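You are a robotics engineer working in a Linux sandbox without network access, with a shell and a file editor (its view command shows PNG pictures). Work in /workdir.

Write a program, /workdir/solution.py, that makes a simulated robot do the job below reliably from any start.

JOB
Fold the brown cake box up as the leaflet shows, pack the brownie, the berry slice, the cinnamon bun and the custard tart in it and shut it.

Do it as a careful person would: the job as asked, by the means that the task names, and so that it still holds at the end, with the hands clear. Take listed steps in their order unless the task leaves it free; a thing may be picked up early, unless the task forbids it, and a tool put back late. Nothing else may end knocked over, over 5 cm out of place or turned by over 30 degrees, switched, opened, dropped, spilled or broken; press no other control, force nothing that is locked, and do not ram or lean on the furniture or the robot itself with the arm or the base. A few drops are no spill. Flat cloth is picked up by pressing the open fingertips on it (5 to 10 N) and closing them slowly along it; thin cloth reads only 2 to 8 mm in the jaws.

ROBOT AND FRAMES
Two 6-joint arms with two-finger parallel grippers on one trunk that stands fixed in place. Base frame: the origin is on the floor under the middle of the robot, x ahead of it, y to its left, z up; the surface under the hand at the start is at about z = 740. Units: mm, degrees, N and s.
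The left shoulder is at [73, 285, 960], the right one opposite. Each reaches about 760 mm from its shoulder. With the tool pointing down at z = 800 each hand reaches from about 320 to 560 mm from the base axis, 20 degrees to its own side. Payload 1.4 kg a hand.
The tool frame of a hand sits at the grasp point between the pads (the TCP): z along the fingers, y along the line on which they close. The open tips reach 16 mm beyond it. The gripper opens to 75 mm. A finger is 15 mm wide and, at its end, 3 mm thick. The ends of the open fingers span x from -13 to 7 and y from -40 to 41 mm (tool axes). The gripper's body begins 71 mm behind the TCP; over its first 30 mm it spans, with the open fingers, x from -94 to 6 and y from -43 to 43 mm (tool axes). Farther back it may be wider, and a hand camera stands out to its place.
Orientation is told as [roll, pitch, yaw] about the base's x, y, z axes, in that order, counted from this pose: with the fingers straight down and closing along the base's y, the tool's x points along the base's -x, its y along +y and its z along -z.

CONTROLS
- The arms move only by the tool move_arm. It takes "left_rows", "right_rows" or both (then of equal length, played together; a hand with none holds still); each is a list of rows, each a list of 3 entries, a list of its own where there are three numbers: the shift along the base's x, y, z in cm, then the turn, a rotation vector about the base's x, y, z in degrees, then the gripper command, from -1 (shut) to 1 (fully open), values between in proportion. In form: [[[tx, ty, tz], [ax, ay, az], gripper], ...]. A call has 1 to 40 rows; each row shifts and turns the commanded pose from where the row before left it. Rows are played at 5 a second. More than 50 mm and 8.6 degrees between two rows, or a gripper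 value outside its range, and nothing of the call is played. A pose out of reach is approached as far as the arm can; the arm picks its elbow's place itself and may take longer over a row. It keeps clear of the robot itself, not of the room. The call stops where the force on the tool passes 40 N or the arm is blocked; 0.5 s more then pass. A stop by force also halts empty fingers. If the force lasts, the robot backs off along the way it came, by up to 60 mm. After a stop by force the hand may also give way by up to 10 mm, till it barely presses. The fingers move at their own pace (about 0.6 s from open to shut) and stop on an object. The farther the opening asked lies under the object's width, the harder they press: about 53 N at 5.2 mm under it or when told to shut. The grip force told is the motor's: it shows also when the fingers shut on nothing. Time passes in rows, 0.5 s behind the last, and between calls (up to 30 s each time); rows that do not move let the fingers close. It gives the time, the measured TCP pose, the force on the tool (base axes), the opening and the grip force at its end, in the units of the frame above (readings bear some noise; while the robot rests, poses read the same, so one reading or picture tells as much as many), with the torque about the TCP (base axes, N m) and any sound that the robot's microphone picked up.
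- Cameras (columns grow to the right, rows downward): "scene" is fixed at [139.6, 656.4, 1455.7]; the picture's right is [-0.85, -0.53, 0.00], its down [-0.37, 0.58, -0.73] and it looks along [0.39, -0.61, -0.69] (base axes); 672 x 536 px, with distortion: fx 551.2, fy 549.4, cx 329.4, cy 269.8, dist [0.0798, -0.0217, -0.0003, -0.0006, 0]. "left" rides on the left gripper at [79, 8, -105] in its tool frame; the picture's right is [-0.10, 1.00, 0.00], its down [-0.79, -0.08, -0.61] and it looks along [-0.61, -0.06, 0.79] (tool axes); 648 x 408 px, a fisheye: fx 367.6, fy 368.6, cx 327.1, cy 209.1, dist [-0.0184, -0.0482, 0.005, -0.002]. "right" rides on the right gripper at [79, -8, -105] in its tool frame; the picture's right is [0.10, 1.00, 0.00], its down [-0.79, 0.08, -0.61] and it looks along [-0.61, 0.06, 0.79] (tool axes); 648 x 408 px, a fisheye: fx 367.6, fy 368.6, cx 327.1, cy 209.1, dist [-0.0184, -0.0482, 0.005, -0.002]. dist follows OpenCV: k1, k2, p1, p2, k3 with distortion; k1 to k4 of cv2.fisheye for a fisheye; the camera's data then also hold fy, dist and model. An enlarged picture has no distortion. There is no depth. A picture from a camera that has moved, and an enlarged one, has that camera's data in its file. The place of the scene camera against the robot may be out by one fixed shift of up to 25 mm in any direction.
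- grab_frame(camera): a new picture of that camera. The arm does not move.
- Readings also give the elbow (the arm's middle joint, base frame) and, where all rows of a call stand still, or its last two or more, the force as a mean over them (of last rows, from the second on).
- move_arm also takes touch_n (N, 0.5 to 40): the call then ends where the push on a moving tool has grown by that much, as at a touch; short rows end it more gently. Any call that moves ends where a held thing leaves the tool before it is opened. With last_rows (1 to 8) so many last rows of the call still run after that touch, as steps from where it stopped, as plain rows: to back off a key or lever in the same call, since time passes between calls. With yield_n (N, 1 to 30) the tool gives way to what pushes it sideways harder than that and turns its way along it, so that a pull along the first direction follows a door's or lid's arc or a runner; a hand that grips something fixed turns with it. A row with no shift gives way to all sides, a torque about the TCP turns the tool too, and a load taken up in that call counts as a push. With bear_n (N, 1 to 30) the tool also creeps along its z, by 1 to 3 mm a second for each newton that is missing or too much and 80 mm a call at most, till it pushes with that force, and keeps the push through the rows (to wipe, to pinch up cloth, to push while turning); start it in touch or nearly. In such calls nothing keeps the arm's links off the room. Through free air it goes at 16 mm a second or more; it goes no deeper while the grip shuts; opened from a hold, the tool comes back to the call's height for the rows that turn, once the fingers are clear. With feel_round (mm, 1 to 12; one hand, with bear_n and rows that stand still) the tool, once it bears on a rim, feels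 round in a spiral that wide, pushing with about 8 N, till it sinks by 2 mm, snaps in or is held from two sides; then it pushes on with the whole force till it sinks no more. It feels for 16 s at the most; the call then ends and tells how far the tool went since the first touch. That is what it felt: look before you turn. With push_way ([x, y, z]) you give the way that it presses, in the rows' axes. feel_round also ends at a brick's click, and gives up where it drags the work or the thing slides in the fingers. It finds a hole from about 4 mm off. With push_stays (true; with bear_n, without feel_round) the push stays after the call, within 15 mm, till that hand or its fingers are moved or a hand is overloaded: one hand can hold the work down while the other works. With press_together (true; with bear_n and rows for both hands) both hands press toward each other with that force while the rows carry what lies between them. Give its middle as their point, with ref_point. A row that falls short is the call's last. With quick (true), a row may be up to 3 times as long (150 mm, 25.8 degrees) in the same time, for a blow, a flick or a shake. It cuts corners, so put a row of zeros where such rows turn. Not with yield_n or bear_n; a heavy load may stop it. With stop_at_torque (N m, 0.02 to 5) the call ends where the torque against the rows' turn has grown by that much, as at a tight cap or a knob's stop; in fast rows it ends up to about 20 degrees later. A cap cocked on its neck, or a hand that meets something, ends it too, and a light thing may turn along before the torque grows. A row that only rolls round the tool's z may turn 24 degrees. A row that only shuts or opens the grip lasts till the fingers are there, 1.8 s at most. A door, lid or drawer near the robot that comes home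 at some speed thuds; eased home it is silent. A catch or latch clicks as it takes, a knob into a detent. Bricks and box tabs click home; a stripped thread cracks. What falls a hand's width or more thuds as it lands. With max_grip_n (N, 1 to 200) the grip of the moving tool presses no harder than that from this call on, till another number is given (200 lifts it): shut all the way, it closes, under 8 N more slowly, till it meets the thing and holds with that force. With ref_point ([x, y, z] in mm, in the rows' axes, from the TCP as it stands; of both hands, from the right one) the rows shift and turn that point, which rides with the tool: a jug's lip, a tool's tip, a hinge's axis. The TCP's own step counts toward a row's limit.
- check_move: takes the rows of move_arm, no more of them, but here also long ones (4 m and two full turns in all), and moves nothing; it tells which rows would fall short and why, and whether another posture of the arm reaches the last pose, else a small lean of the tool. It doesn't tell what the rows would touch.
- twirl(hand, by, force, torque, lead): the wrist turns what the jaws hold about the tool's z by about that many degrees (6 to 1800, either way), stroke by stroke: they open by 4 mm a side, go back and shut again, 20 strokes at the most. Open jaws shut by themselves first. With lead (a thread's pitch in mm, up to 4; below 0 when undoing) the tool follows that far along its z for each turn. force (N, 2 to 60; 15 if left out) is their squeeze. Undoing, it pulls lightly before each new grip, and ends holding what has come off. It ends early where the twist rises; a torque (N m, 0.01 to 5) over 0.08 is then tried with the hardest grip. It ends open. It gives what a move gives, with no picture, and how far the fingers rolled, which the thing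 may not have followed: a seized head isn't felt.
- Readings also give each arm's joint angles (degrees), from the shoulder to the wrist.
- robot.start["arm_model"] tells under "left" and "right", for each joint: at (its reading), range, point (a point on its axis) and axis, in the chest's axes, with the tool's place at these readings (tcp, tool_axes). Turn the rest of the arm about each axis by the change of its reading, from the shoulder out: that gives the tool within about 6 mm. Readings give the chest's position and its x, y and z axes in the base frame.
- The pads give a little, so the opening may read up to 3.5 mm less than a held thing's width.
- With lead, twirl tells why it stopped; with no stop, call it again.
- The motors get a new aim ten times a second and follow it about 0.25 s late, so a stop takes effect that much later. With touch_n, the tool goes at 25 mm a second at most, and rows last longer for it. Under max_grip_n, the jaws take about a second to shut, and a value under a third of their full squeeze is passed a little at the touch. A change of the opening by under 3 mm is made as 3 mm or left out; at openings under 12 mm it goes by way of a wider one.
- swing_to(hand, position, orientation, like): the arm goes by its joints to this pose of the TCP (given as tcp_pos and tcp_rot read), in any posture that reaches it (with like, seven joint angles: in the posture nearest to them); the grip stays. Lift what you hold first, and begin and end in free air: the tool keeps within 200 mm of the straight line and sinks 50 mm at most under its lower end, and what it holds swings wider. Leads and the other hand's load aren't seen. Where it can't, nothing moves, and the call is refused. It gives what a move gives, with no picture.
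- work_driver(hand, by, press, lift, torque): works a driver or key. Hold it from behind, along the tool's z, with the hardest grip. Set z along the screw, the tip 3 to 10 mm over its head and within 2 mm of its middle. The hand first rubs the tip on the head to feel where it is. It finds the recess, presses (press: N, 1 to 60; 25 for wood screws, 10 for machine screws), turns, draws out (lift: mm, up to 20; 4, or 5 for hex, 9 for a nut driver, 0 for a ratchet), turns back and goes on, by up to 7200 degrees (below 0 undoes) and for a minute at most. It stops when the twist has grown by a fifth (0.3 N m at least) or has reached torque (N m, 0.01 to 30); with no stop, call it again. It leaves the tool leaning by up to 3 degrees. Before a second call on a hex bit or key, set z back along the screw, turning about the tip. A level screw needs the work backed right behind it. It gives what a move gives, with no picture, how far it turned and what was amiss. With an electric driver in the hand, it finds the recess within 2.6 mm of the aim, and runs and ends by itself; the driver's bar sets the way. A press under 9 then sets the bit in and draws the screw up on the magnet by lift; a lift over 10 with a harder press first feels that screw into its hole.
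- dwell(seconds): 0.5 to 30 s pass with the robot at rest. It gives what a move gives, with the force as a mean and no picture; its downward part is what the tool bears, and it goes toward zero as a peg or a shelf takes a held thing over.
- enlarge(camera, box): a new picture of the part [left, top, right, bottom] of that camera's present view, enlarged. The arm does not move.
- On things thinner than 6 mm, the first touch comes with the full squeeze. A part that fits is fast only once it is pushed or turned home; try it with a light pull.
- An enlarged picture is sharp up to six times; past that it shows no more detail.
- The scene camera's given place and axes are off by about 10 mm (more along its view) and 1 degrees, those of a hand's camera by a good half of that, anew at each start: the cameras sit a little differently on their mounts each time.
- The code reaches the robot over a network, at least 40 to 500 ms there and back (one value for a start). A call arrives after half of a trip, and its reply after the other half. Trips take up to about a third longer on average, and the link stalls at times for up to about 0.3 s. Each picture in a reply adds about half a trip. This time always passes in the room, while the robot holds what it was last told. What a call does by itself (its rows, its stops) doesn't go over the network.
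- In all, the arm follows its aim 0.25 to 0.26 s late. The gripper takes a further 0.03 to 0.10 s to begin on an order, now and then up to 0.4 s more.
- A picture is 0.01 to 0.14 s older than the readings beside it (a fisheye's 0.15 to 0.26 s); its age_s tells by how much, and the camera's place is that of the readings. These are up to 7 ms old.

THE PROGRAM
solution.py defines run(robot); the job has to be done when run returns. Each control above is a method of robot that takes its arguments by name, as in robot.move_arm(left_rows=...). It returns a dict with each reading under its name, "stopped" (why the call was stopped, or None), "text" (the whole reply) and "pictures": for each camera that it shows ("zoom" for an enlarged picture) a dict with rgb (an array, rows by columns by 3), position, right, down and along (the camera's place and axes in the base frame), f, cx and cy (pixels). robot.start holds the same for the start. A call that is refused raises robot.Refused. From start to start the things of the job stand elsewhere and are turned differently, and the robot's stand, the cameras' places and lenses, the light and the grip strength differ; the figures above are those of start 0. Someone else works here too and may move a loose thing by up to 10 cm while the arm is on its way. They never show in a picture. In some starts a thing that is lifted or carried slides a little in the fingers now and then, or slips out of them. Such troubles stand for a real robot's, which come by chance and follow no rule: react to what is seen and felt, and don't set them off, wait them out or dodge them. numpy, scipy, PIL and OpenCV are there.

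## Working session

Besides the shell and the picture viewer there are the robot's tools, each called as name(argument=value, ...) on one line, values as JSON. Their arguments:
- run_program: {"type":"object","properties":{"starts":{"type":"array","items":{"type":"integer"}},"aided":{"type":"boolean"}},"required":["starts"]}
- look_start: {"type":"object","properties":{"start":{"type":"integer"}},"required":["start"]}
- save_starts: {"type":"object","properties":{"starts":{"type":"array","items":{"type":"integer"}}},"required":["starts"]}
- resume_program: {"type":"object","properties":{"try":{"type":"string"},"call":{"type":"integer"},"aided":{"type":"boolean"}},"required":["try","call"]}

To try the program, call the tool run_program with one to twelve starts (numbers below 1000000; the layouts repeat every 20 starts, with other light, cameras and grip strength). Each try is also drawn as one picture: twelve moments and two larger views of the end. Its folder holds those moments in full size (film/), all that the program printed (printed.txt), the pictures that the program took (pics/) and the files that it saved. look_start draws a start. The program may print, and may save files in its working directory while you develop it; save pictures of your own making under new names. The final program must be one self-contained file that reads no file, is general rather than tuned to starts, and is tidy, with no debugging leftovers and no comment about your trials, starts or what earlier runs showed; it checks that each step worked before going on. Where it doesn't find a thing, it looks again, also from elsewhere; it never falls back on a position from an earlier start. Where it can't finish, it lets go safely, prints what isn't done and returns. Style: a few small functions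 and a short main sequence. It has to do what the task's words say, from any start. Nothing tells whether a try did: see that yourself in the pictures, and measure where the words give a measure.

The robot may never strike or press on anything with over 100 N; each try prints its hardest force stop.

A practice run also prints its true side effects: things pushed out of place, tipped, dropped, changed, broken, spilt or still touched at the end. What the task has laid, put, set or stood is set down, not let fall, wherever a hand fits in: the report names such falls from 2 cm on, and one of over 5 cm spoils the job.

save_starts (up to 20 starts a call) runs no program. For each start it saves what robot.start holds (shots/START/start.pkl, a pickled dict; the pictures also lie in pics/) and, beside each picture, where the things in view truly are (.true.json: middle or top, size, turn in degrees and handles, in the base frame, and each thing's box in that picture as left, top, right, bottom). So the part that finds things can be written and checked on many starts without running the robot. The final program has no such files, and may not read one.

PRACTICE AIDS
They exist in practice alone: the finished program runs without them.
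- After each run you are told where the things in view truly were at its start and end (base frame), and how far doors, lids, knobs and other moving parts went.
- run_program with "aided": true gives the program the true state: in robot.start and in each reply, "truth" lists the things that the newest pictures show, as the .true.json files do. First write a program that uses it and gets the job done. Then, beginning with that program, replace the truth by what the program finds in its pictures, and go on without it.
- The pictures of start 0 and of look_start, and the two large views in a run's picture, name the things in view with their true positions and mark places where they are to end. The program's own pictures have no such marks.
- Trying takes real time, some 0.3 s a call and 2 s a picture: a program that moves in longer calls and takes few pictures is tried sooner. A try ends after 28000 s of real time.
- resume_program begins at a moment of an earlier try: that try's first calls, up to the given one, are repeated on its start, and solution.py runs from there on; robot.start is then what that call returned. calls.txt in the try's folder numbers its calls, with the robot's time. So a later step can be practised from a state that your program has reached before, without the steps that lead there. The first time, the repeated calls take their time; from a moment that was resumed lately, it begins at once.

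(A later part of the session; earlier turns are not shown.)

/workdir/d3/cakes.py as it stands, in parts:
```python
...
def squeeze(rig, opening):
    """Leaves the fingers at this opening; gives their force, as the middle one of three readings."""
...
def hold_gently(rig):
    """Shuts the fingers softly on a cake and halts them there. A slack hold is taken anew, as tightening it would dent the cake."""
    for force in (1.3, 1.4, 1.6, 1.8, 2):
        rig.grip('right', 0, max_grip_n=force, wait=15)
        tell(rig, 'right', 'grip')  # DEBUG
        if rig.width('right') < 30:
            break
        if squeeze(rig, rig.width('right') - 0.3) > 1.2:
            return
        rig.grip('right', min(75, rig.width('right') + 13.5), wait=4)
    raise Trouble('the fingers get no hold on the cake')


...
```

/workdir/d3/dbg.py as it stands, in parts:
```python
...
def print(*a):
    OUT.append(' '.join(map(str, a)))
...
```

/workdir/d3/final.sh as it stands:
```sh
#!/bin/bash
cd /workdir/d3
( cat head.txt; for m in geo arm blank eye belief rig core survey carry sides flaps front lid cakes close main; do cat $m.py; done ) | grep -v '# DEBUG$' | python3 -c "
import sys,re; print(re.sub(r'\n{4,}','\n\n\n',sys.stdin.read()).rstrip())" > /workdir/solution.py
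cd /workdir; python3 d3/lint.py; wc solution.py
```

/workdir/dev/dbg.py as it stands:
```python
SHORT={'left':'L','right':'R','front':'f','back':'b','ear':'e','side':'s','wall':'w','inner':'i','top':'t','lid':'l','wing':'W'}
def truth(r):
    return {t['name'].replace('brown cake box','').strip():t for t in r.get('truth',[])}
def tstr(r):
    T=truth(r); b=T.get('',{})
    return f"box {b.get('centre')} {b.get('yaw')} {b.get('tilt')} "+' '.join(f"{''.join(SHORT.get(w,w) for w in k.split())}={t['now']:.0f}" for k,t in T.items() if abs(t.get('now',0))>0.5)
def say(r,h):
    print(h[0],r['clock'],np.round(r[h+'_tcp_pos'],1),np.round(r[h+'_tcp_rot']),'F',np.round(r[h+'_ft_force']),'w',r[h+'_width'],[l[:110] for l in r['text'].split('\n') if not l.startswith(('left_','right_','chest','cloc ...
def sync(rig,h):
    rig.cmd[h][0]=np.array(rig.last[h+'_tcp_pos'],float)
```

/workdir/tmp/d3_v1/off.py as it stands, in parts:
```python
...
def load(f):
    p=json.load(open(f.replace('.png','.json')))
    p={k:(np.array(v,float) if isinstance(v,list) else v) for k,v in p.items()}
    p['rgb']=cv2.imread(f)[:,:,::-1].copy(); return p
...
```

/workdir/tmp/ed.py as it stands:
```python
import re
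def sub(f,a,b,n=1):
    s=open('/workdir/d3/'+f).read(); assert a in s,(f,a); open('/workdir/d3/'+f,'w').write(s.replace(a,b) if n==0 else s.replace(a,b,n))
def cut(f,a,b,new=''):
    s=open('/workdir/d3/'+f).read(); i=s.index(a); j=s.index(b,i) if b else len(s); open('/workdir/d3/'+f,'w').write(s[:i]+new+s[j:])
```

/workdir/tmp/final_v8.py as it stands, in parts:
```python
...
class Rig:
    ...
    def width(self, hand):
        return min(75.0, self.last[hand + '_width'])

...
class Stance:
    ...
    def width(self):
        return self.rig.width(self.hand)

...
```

resume_program(try="124_start383", call=572)

```text
start 383: the program ran to its end; ended at 1248 s after 1 calls; force stops 0; side effects: none; picture: runs/128_start383/film.png
truly, at the start (base frame, mm): brown cake box middle [283.0, -35.0, 741.0], turned -13.0 degrees; brownie middle [447.0, -247.0, 759.0], turned -48.0 degrees; brown cake box inside top [284.0, -34.0, 743.0], turned -13.0 degrees; berry slice middle [503.0, -316.0, 759.0], turned -54.0 degrees; cinnamon bun middle [374.0, -307.0, 761.0], turned -31.0 degrees; custard tart middle [430.0, -374.0, 759.0], turned -51.0 degrees; brown cake box left side middle [174.0, -11.0, 741.0], turned to 0.0 degrees (shut 90.0, open 0.0); brown cake box back wall middle [309.0, 79.0, 741.0], turned to -0.0 degrees (shut 90.0, open 0.0); brown cake box right side middle [393.0, -60.0, 741.0], turned to 0.0 degrees (shut 90.0, open 0.0); brown cake box front wall middle [258.0, -150.0, 741.0], turned to -0.0 degrees (shut 90.0, open 0.0); brown cake box wall top middle [251.0, -178.0, 741.0], turned to -0.0 degrees (shut 90.0, open 0.0); brown cake box left back ear middle [200.0, 103.0, 741.0], turned to 0.0 degrees (shut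 90.0, open 0.0); brown cake box left front ear middle [148.0, -125.0, 741.0], turned to -0.0 degrees (shut 90.0, open 0.0); brown cake box right back ear middle [418.0, 54.0, 741.0], turned to 0.0 degrees (shut 90.0, open 0.0); serving slate middle [439.0, -311.0, 744.0], turned -51.0 degrees; brown cake box right front ear middle [367.0, -174.0, 741.0], turned to -0.0 degrees (shut 90.0, open 0.0)
truly, at the end (base frame, mm): brown cake box middle [387.0, 88.0, 741.0], turned -27.0 degrees; brownie middle [343.0, 74.0, 754.0], turned -28.0 degrees; brown cake box inside top [388.0, 89.0, 743.0], turned -27.0 degrees; berry slice middle [436.0, 102.0, 754.0], turned 64.0 degrees; cinnamon bun middle [374.0, -307.0, 761.0], turned -31.0 degrees; custard tart middle [371.0, 133.0, 754.0], turned -60.0 degrees; serving slate middle [439.0, -311.0, 744.0], turned -51.0 degrees; brown cake box front wall middle [346.0, 5.0, 767.0], turned to 89.5 degrees (shut 90.0, open 0.0); brown cake box wall top middle [348.0, 8.0, 793.0], turned to 85.7 degrees (shut 90.0, open 0.0); brown cake box left lid wing middle [391.0, 272.0, 844.0], turned to 96.7 degrees (shut 90.0, open 0.0); brown cake box lid flap middle [483.0, 278.0, 925.0], turned to 59.9 degrees (shut 90.0, open 0.0); brown cake box right side middle [465.0, 49.0, 767.0], turned to 89.1 degrees (shut 90.0, open 0.0); brown cake box lid middle [469.0, 251.0, 831.0], turned to 45.3 degrees (shut 90.0, open 0.0); brown cake box left back ear middle [376.0, 195.0, 767.0], turned to 85.1 degrees (shut 90.0, open 0.0); brown cake box left side middle [310.0, 126.0, 767.0], turned to 89.6 degrees (shut 90.0, open 0.0)
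truly, parts that move: brown cake box left side turns from 90 (shut) to 0 (open) degrees: 0 at the start, 0 to 89.6 on the way, 89.6 at the end; brown cake box back wall turns from 90 (shut) to 0 (open) degrees: -0 at the start, -0 to -0 on the way, -0 at the end; brown cake box right side turns from 90 (shut) to 0 (open) degrees: 0 at the start, 0 to 89.1 on the way, 89.1 at the end; brown cake box front wall turns from 90 (shut) to 0 (open) degrees: -0 at the start, -0 to 89.5 on the way, 89.5 at the end; brown cake box wall top turns from 90 (shut) to 0 (open) degrees: -0 at the start, -0 to 85.7 on the way, 85.7 at the end; brown cake box left back ear turns from 90 (shut) to 0 (open) degrees: 0 at the start, 0 to 85.1 on the way, 85.1 at the end; brown cake box left front ear turns from 90 (shut) to 0 (open) degrees: -0 at the start, -0 to -0 on the way, -0 at the end; brown cake box right back ear turns from 90 (shut) to 0 (open) degrees: 0 at the start, 0 to 0 on the way, 0 at the end
42.6 5.0
1247.6 55.6 0.1
```

```bash
cd /workdir && ls runs/122_start362 runs/121_start362 runs/120_start362 | head -40; f=$(ls runs/122_start362/*.txt runs/122_start362/files/*.txt 2>/dev/null); echo $f; grep -hE '^H|grip' runs/122_start362/log.txt 2>/dev/null | cut -c1-150 | head -50; ls tmp/*.py | tr '\n' ' '
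```

```text
runs/120_start362:
c015.jpg
c018.jpg
c021.jpg
c091.jpg
c161.jpg
c165.jpg
calls.txt
film
film.png
log.pkl
pics
printed.txt
solution.py
trace.txt
v000_left.jpg
v003_left.jpg
v005_left.jpg
v007_left.jpg
v010_right.jpg
v012_right.jpg
v014_right.jpg
v017_right.jpg

runs/121_start362:
c015.jpg
c018.jpg
c021.jpg
c099.jpg
c102.jpg
c105.jpg
c184.jpg
c187.jpg
c190.jpg
c245.jpg
c248.jpg
c251.jpg
c254.jpg
calls.txt
film
runs/122_start362/calls.txt runs/122_start362/printed.txt runs/122_start362/trace.txt
tmp/b1.py tmp/c1.py tmp/c2.py tmp/c3.py tmp/c4.py tmp/c5.py tmp/c6.py tmp/c7.py tmp/c8.py tmp/c9.py tmp/cakes_before_exp.py tmp/cakes_old.py tmp/cakes_v7.py tmp/cs1.py tmp/cs2.py tmp/cs3.py tmp/cs4.py tmp/cs5.py tmp/cs6.py tmp/dr1.py tmp/e.py tmp/ed.py tmp/f1.py tmp/f2.py tmp/fc1.py tmp/fc2.py tmp/fc3.py tmp/fc4.py tmp/final_try.py tmp/final_v1.py tmp/final_v2.py tmp/final_v3.py tmp/final_v4.py tmp/final_v5.py tmp/final_v6.py tmp/final_v7.py tmp/final_v8.py tmp/fing.py tmp/fing2.py tmp/fing3.py tmp/fing4.py tmp/fitout.py tmp/g1.py tmp/geo.py tmp/gh.py tmp/gl.py tmp/gs.py tmp/gs2.py tmp/h1.py tmp/k1.py tmp/kin0.py tmp/l1.py tmp/l2.py tmp/l3.py tmp/lay.py tmp/lays.py tmp/lg.py tmp/m1.py tmp/m2.py tmp/m3.py tmp/maps.py tmp/o1.py tmp/o2.py tmp/o3.py tmp/o4.py tmp/o5.py tmp/o6.py tmp/o7.py tmp/o8.py tmp/ortho.py tmp/p1.py tmp/p10.py tmp/p2.py tmp/p3.py tmp/p4.py tmp/p5.py tmp/p6.py tmp/p7.py tmp/p8.py tmp/p9.py tmp/peek.py tmp/q.py tmp/q1.py tmp/q2.py tmp/q3.py tmp/q4.py tmp/q5.py tmp/r1.py tmp/r2.py tmp/rp.py tmp/s1.py tmp/sh1.py tmp/sides_v7.py tmp/st1.py tmp/su1.py tmp/su2.py tmp/su3.py tmp/su4.py tmp/su5.py tmp/survey_v6.py tmp/sv.py tmp/t.py tmp/t1.py tmp/t2.py tmp/t3.py tmp/t4.py tmp/t5.py tmp/tl.py tmp/tr.py tmp/tr1.py tmp/verify.py tmp/w1.py tmp/wb1.py tmp/wb2.py tmp/wb3.py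 tmp/wg1.py tmp/wg2.py 
```

```bash
cd /workdir && grep -E '^H|grip' runs/122_start362/trace.txt | cut -c1-130 | sed -n 40,70p; grep -n "def note" -A14 d3/dbg.py 2>/dev/null | head -40; ls d3; cat tmp/gs2.py | head -40
```

```text
H ber 53.3/1.4 53.3/1.8 53.3/1.7 53.3/1.3
  grip [  32. -358.   19.] w49.6/3.1 F [ 2.  0. -0.] T[ None ]
H ber 49.6/4.0 49.6/3.2 49.6/3.3 49.6/3.5
  grip [  30. -357.   19.] w53.3/1.6 F [ 1.  1. -1.] T[ None ]
  grip [  30. -358.   19.] w51.4/2.2 F [ 1. -1. -1.] T[ None ]
H ber 51.4/1.9 51.4/2.7 51.4/2.5 51.4/2.5
  grip [  29. -357.   18.] w53.3/1.5 F [ 2. -0. -1.] T[ None ]
  grip [  30. -357.   19.] w53.6/1.6 F [-0.  0. -1.] T[ None ]
  grip [  30. -358.   19.] w54.0/1.5 F [ 1.  0. -1.] T[ None ]
  grip [  30. -358.   19.] w53.6/1.5 F [-0. -1. -0.] T[ None ]
H ber 53.6/0.6 53.6/1.0 53.6/1.2 53.6/1.3
  grip [  66. -282.   17.] w48.8/1.2 F [-3. -0. -0.] T[ None ]
  grip [  66. -282.   18.] w50.3/0.7 F [1. 0. 1.] T[ None ]
  grip [  67. -282.   18.] w46.6/2.3 F [-1. -1. -0.] T[ None ]
38:def note(rig, ways):
39-    take(rig.last)
40-    odd = [re.sub(r' \(the readings.*|; the commanded pose is now the measured one|, approached as far as the arm can| on the tool passed its limit| \((left|right) hand\)', '', l)[:130] for l in rig.last['text'].split('\n') if not l.startswith(('left_', 'right_', 'chest', 'clock', 'stops so')) and 'joints allow' not in l and 'left the tool' not in l]
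41-    if odd: print('  ! %.0f' % rig.last['clock'], odd)
42-    LOG.append({'r': {k: v for k, v in rig.last.items() if k != 'pictures'}, 'cmd': dict(rig.command)})
43:def noted(rig, name, pic, camera, belief, span):
44-    mean, (matched, sought) = belief.mean, belief.score
45-    take(rig.last)
46-    im = pic['rgb'].copy()
47-    i, uv, n, outline = visible_edges(pic, rig.belief.places(mean, camera))
48-    for p, o in zip(uv, outline): cv2.circle(im, tuple((p * 8).astype(int).tolist()), 8, (0, 255, 255) if o else (255, 0, 0), -1, cv2.LINE_AA, 3)
49-    k = len(LOG); cv2.imwrite('v%03d_%s.jpg' % (k, name), im[:, :, ::-1])
50-    LOG.append({'r': {k: v for k, v in rig.last.items() if k != 'pictures'}, 'pic': {k: v for k, v in pic.items() if k not in ('grey', 'brown', 'clear', 'colour')}, 'cam': name, 'mean': mean, 'prior': (rig.belief.mean.copy(), rig.belief.cov.copy()), 'clear': np.packbits(pic['clear']), 'span': span, 'score': belief.score, 'mount': dict(rig.mount), 'told': rig.told, 'true': dict(TRUE)})
51-    if VERBOSE or sought > 40 and matched < 0.5 * sought and rig.slate is not None: print('  v%03d %s %d/%d' % (k, name, matched, sought), bstr(rig.belief, mean), tstr())
52:def noted_cakes(views, labels, cakes):
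53-    k = len(LOG); pic, cam = views[-1]
54-    LOG.append({'r': LOG[-1]['r'], 'cakes': cakes, 'cmd': None, 'views': [({a: v for a, v in p.items() if a not in ('grey', 'brown', 'clear', 'colour')}, np.packbits(p['clear']), c) for p, c in views], 'true': dict(TRUE)})
55-    im = pic['rgb'].copy()
56-    for name, C in cakes.items():
57-        s = CAKES[name]
58-        P = np.array([[a * s[0] / 2, b * s[1] / 2, 22] for a, b in ((1, 1), (1, -1), (-1, -1), (-1, 1))]) if len(s) > 1 else np.array([[27 * np.cos(a), 27 * np.sin(a), 22] for a in np.arange(0, 6.3, 0.3)])
59-        cv2.polylines(im, [(project(pic, apply(inv(cam) @ C, P)) * 8).astype(np.int32)], True, (0, 255, 255), 1, cv2.LINE_AA, 3)
60-    cv2.imwrite('c%03d.jpg' % k, im[:, :, ::-1])
61-def trace(rig, l, r):
62-    TRACE.append('| L%d,%d %d R%d,%d %d: %.0f/%.0f/%.0f%s' % (*l.tip(1), l.push()[0], *r.tip(), r.push()[0], tang('back'), tang('lid'), tang('tuck'), ' TILT%s' % TRUE['box']['tilt'] if TRUE['box'].get('tilt') else ''))
63-def snap(rig, *names):
64-    rig.robot.grab_frame(camera='left'); rig.robot.grab_frame(camera='scene'); rig.robot.enlarge(camera='scene', box=[190, 30, 390, 190]); fine(*names); tell(rig, 'left')
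65-def in_box():
66-    b = TRUE['box']; T = inv(pose(b['centre'], rot(Z, b['yaw'])))
all.sh
arm.py
belief.py
blank.py
cakes.py
carry.py
close.py
core.py
dbg.py
e1.py
e2.py
e2_full.py
e3.py
e4.py
e5.py
eye.py
final.sh
flaps.py
front.py
geo.py
grips.sh
head.txt
lid.py
lint.py
main.py
mk.sh
off.py
rig.py
shut.py
sides.py
survey.py
tr.sh
import sys,glob,numpy as np,collections
D=collections.defaultdict(list)
for r in sorted(glob.glob('runs/%s_*'%sys.argv[1])):
    C=collections.defaultdict(list)
    for l in open(r+'/trace.txt'):
        w=l.split()
        if w and w[0]=='G': C[w[1]]+=[(w[2],*map(float,t.split('/'))) for t in w[3:]]
    for k,v in C.items():
        a=np.array([x[1:] for x in v]); w0=np.median(a[:,0]+a[:,1]/0.47)
        for x in v: D[x[0]].append(w0-x[1])
for k,v in D.items(): print(k,len(v),np.histogram(v,np.arange(-1,14))[0])
```

```bash
cd /workdir && cat > tmp/fz.py <<'EOF'
import glob,pickle,numpy as np
R=[]
for d in sorted(glob.glob('runs/122_*')):
    L=pickle.load(open(d+'/log.pkl','rb'))
    if isinstance(L,dict): L=L.get('log',L)
    r=[e['r'] for e in L if isinstance(e,dict) and e.get('cmd')]
    for i in range(1,len(r)-4):
        a,b=r[i-1],r[i]
        if a['right_width']-b['right_width']>6 and b['clock']-a['clock']>3.3 and b['right_width']>30:
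            R.append((b['clock']-a['clock'],b['right_width'],b['right_gripper_force'],r[i+1]['clock']-b['clock'],r[i+1]['right_width']-b['right_width'],np.mean([r[i+k]['right_gripper_force'] for k in (1,2,3)]),r[i+2]['clock']-r[i+1]['clock'],r[i+3]['right_width']-r[i+1]['right_width'],int(d[-3:])))
R=np.array(R); np.set_printoptions(precision=1,suppress=True,linewidth=160)
print(len(R)); print(np.histogram(R[:,2],np.arange(0,7.5,.5))[0]); print(np.histogram(R[:,5],np.arange(0,7.5,.5))[0])
print(np.unique(R[:,4].round(1),return_counts=True)); print(np.unique(R[:,7].round(1),return_counts=True))
print(R[np.argsort(-R[:,2])[:22]])
print(R[np.abs(R[:,4])>0.15][:20])
EOF
python3 tmp/fz.py
```

```text
224
[ 1 17 47 66 34 36 14  1  2  2  2  2  0  0]
[ 0 23 52 56 41 36  6  3  2  2  3  0  0  0]
(array([-0.4, -0.3, -0.2,  0. ,  0.2,  0.3]), array([  2,   1,   1, 217,   2,   1]))
(array([-0.4, -0.3, -0.2,  0. ,  0.2]), array([  1,   1,   1, 220,   1]))
[[  5.5  43.1   5.7   1.1   0.    5.4   0.8   0.  376. ]
 [  4.7  43.3   5.5   0.9   0.    5.2   0.8   0.  376. ]
 [  5.4  42.9   5.2   0.9   0.    4.9   0.9   0.  376. ]
 [  6.   43.6   5.    0.9   0.    4.8   0.9   0.  352. ]
 [  5.5  43.9   4.9   0.8   0.    4.3   0.9   0.  352. ]
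 [  5.3  43.8   4.6   0.9   0.    5.2   0.8   0.  376. ]
 [  5.6  43.2   4.    1.1   0.    4.2   1.1   0.  375. ]
 [  5.5  45.4   4.    0.8   0.    3.5   0.9   0.  352. ]
 [  5.5  46.4   3.7   0.9   0.    3.2   0.9   0.  352. ]
 [  5.5  46.4   3.4   0.9   0.    3.2   0.9   0.  352. ]
 [  5.4  46.4   3.4   0.9   0.    3.2   0.9   0.  352. ]
 [  5.3  46.2   3.3   0.9   0.    2.6   0.8   0.  376. ]
 [  5.4  46.6   3.3   0.9   0.    3.    0.9   0.  352. ]
 [  5.3  46.4   3.2   0.8   0.    3.3   1.    0.  352. ]
 [  5.5  46.4   3.2   0.9   0.    3.1   0.9   0.  352. ]
 [  5.4  45.1   3.2   0.7   0.    2.9   0.8   0.  362. ]
 [  5.4  46.2   3.2   0.7   0.    2.4   0.8   0.  348. ]
 [  4.9  49.6   3.1   0.8   0.    3.7   0.7   0.  362. ]
 [  4.6  46.2   3.1   0.8   0.    2.6   0.8   0.  348. ]
 [  5.8  45.6   3.1   0.8   0.    2.7   0.8   0.  348. ]
 [  4.6  45.2   3.1   0.8   0.    2.6   0.8   0.  348. ]
 [  5.4  46.1   3.    0.8   0.    2.6   0.8   0.  348. ]]
[[  5.4  50.    1.7   0.7   0.2   2.2   0.8  -0.2 348. ]
 [  5.5  51.3   2.4   0.9   0.2   2.    0.9   0.  352. ]
 [  5.4  46.6   2.9   0.9  -0.2   2.9   0.8   0.2 352. ]
 [  5.3  47.4   2.1   0.8  -0.4   1.6   0.8   0.  362. ]
 [  5.7  49.7   0.7   1.    0.3   1.1   1.1  -0.3 375. ]
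 [  5.1  50.8   1.    1.   -0.4   0.9   1.    0.  375. ]
 [  5.3  53.5   1.6   0.8  -0.3   1.1   0.9   0.  376. ]]
```

```bash
cd /workdir && cat > solution.py <<'EOF'
def run(robot):
    def grip(w, n=1, **k):
        return robot.move_arm(right_rows=[[[0, 0, 0], [0, 0, 0], w / 37.5 - 1]] * n, **k)
    def test(s, off):
        a = grip(s['right_width'] + off); b = grip(s['right_width'] + off)
        return '%.1f/%.1f>%.1fs %+.1f/%.1f' % (s['right_width'], s['right_gripper_force'], a['clock'] - s['clock'], b['right_width'] - s['right_width'], (a['right_gripper_force'] + b['right_gripper_force']) / 2)
    print(test(robot.start, 0))
    for off in (0.8, 0.5, 0.3, 0.1, -0.1, -0.3, -0.4, -0.5, -0.7):
        out = []
        for _ in range(4):
            grip(64, 5)
            out.append(test(grip(0, 16, max_grip_n=1.3), off))
        print(off, *out, sep=' | ')
    grip(70, 5)
EOF
```

```text
(no output)
```

resume_program(try="124_start383", call=572)

```text
start 383: the program ran to its end; ended at 1556 s after 147 calls; force stops 0; side effects: none; picture: runs/129_start383/film.png
truly, at the start (base frame, mm): brown cake box middle [283.0, -35.0, 741.0], turned -13.0 degrees; brownie middle [447.0, -247.0, 759.0], turned -48.0 degrees; brown cake box inside top [284.0, -34.0, 743.0], turned -13.0 degrees; berry slice middle [503.0, -316.0, 759.0], turned -54.0 degrees; cinnamon bun middle [374.0, -307.0, 761.0], turned -31.0 degrees; custard tart middle [430.0, -374.0, 759.0], turned -51.0 degrees; brown cake box left side middle [174.0, -11.0, 741.0], turned to 0.0 degrees (shut 90.0, open 0.0); brown cake box back wall middle [309.0, 79.0, 741.0], turned to -0.0 degrees (shut 90.0, open 0.0); brown cake box right side middle [393.0, -60.0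, 741.0], turned to 0.0 degrees (shut 90.0, open 0.0); brown cake box front wall middle [258.0, -150.0, 741.0], turned to -0.0 degrees (shut 90.0, open 0.0); brown cake box wall top middle [251.0, -178.0, 741.0], turned to -0.0 degrees (shut 90.0, open 0.0); brown cake box left back ear middle [200.0, 103.0, 741.0], turned to 0.0 degrees (shut 90.0, open 0.0); brown cake box left front ear middle [148.0, -125.0, 741.0], turned to -0.0 degrees (shut 90.0, open 0.0); brown cake box right back ear middle [418.0, 54.0, 741.0], turned to 0.0 degrees (shut 90.0, open 0.0); serving slate middle [439.0, -311.0, 744.0], turned -51.0 degrees; brown cake box right front ear middle [367.0, -174.0, 741.0], turned to -0.0 degrees (shut 90.0, open 0.0)
truly, at the end (base frame, mm): brown cake box middle [387.0, 88.0, 741.0], turned -27.0 degrees; brownie middle [343.0, 74.0, 754.0], turned -28.0 degrees; brown cake box inside top [388.0, 89.0, 743.0], turned -27.0 degrees; berry slice middle [436.0, 102.0, 754.0], turned 64.0 degrees; cinnamon bun middle [374.0, -307.0, 761.0], turned -31.0 degrees; custard tart middle [371.0, 133.0, 754.0], turned -60.0 degrees; serving slate middle [439.0, -311.0, 744.0], turned -51.0 degrees; brown cake box front wall middle [346.0, 5.0, 767.0], turned to 89.5 degrees (shut 90.0, open 0.0); brown cake box wall top middle [348.0, 8.0, 793.0], turned to 85.7 degrees (shut 90.0, open 0.0); brown cake box left lid wing middle [391.0, 272.0, 844.0], turned to 96.7 degrees (shut 90.0, open 0.0); brown cake box lid flap middle [483.0, 278.0, 925.0], turned to 59.9 degrees (shut 90.0, open 0.0); brown cake box right side middle [465.0, 49.0, 767.0], turned to 89.1 degrees (shut 90.0, open 0.0); brown cake box lid middle [469.0, 251.0, 831.0], turned to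 45.3 degrees (shut 90.0, open 0.0); brown cake box left back ear middle [376.0, 195.0, 767.0], turned to 85.1 degrees (shut 90.0, open 0.0); brown cake box left side middle [310.0, 126.0, 767.0], turned to 89.6 degrees (shut 90.0, open 0.0)
truly, parts that move: brown cake box left side turns from 90 (shut) to 0 (open) degrees: 0 at the start, 0 to 89.6 on the way, 89.6 at the end; brown cake box back wall turns from 90 (shut) to 0 (open) degrees: -0 at the start, -0 to -0 on the way, -0 at the end; brown cake box right side turns from 90 (shut) to 0 (open) degrees: 0 at the start, 0 to 89.1 on the way, 89.1 at the end; brown cake box front wall turns from 90 (shut) to 0 (open) degrees: -0 at the start, -0 to 89.5 on the way, 89.5 at the end; brown cake box wall top turns from 90 (shut) to 0 (open) degrees: -0 at the start, -0 to 85.7 on the way, 85.7 at the end; brown cake box left back ear turns from 90 (shut) to 0 (open) degrees: 0 at the start, 0 to 85.1 on the way, 85.1 at the end; brown cake box left front ear turns from 90 (shut) to 0 (open) degrees: -0 at the start, -0 to -0 on the way, -0 at the end; brown cake box right back ear turns from 90 (shut) to 0 (open) degrees: 0 at the start, 0 to 0 on the way, 0 at the end
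42.6/5.0>1.5s +6.3/1.1
0.8 | 48.3/1.1>0.9s +0.0/1.9 | 48.7/1.9>1.0s +0.0/1.2 | 47.9/1.9>1.0s +0.2/1.8 | 47.2/2.2>0.9s +0.0/2.0
0.5 | 48.5/1.4>0.9s +0.2/1.0 | 48.1/1.1>1.0s +0.0/1.2 | 47.2/2.4>0.9s +0.0/1.9 | 48.5/1.0>0.9s +0.0/1.1
0.3 | 46.8/2.0>1.0s +0.0/2.5 | 48.3/1.7>0.9s +0.0/1.6 | 48.5/1.1>0.9s +0.0/1.6 | 47.0/2.0>0.9s +0.0/1.8
0.1 | 47.7/1.2>1.0s +0.0/2.1 | 46.6/2.7>1.0s +0.0/2.0 | 48.3/1.5>0.9s +0.0/1.6 | 48.5/1.5>1.0s +0.0/1.6
-0.1 | 48.1/1.5>1.0s +0.0/1.6 | 48.3/1.7>0.9s +0.0/1.3 | 48.7/1.5>0.9s +0.0/1.0 | 46.8/2.2>1.0s +0.0/2.4
-0.3 | 47.2/2.2>1.0s +0.0/2.0 | 48.5/1.4>0.9s +0.0/1.1 | 46.6/2.6>0.9s +0.0/2.0 | 46.8/3.2>1.0s +0.0/2.3
-0.4 | 47.0/2.0>0.9s +0.0/1.8 | 46.4/2.3>0.9s +0.0/2.1 | 48.7/1.9>1.0s +0.0/1.5 | 47.0/2.1>1.0s +0.0/2.0
-0.5 | 48.3/0.9>0.9s +0.0/1.5 | 48.7/1.5>0.9s +0.0/1.6 | 46.8/1.9>1.0s +0.0/2.0 | 48.3/1.6>0.9s +0.0/1.4
-0.7 | 48.7/2.1>0.9s +0.0/1.8 | 46.8/2.3>1.0s +0.0/1.9 | 48.3/2.3>0.9s +0.0/1.4 | 48.5/1.4>0.9s +0.0/1.3
```

```bash
cd /workdir && python3 - <<'EOF'
exec(open('tmp/ed.py').read())
sub('cakes.py', 'A slack hold is taken anew, as tightening it would dent the cake.', 'A slack or tight hold is taken anew, as changing it would dent the cake.')
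sub('cakes.py', 'for force in (1.3, 1.4, 1.6, 1.8, 2):', 'for force in (1.3, 1.3, 1.4, 1.6, 1.8, 2):')
sub('cakes.py', "if squeeze(rig, rig.width('right') - 0.3) > 1.2:", "if rig.last['right_gripper_force'] < 3.5 and squeeze(rig, rig.width('right') - 0.3) > 1.2:")
EOF
d3/final.sh; diff solution.py tmp/final_v8.py; cp solution.py tmp/final_v9.py; python3 -c "import solution"
```

```text
unused globals: ['panel_shape']
Belief unused members: set()
Trouble unused members: set()
Rig unused members: set()
Stance unused members: set()
long lines: 3 max 170
 1930 13013 96340 solution.py
1765,1766c1765,1766
<     """Shuts the fingers softly on a cake and halts them there. A slack or tight hold is taken anew, as changing it would dent the cake."""
<     for force in (1.3, 1.3, 1.4, 1.6, 1.8, 2):
---
>     """Shuts the fingers softly on a cake and halts them there. A slack hold is taken anew, as tightening it would dent the cake."""
>     for force in (1.3, 1.4, 1.6, 1.8, 2):
1770c1770
<         if rig.last['right_gripper_force'] < 3.5 and squeeze(rig, rig.width('right') - 0.3) > 1.2:
---
>         if squeeze(rig, rig.width('right') - 0.3) > 1.2:
```

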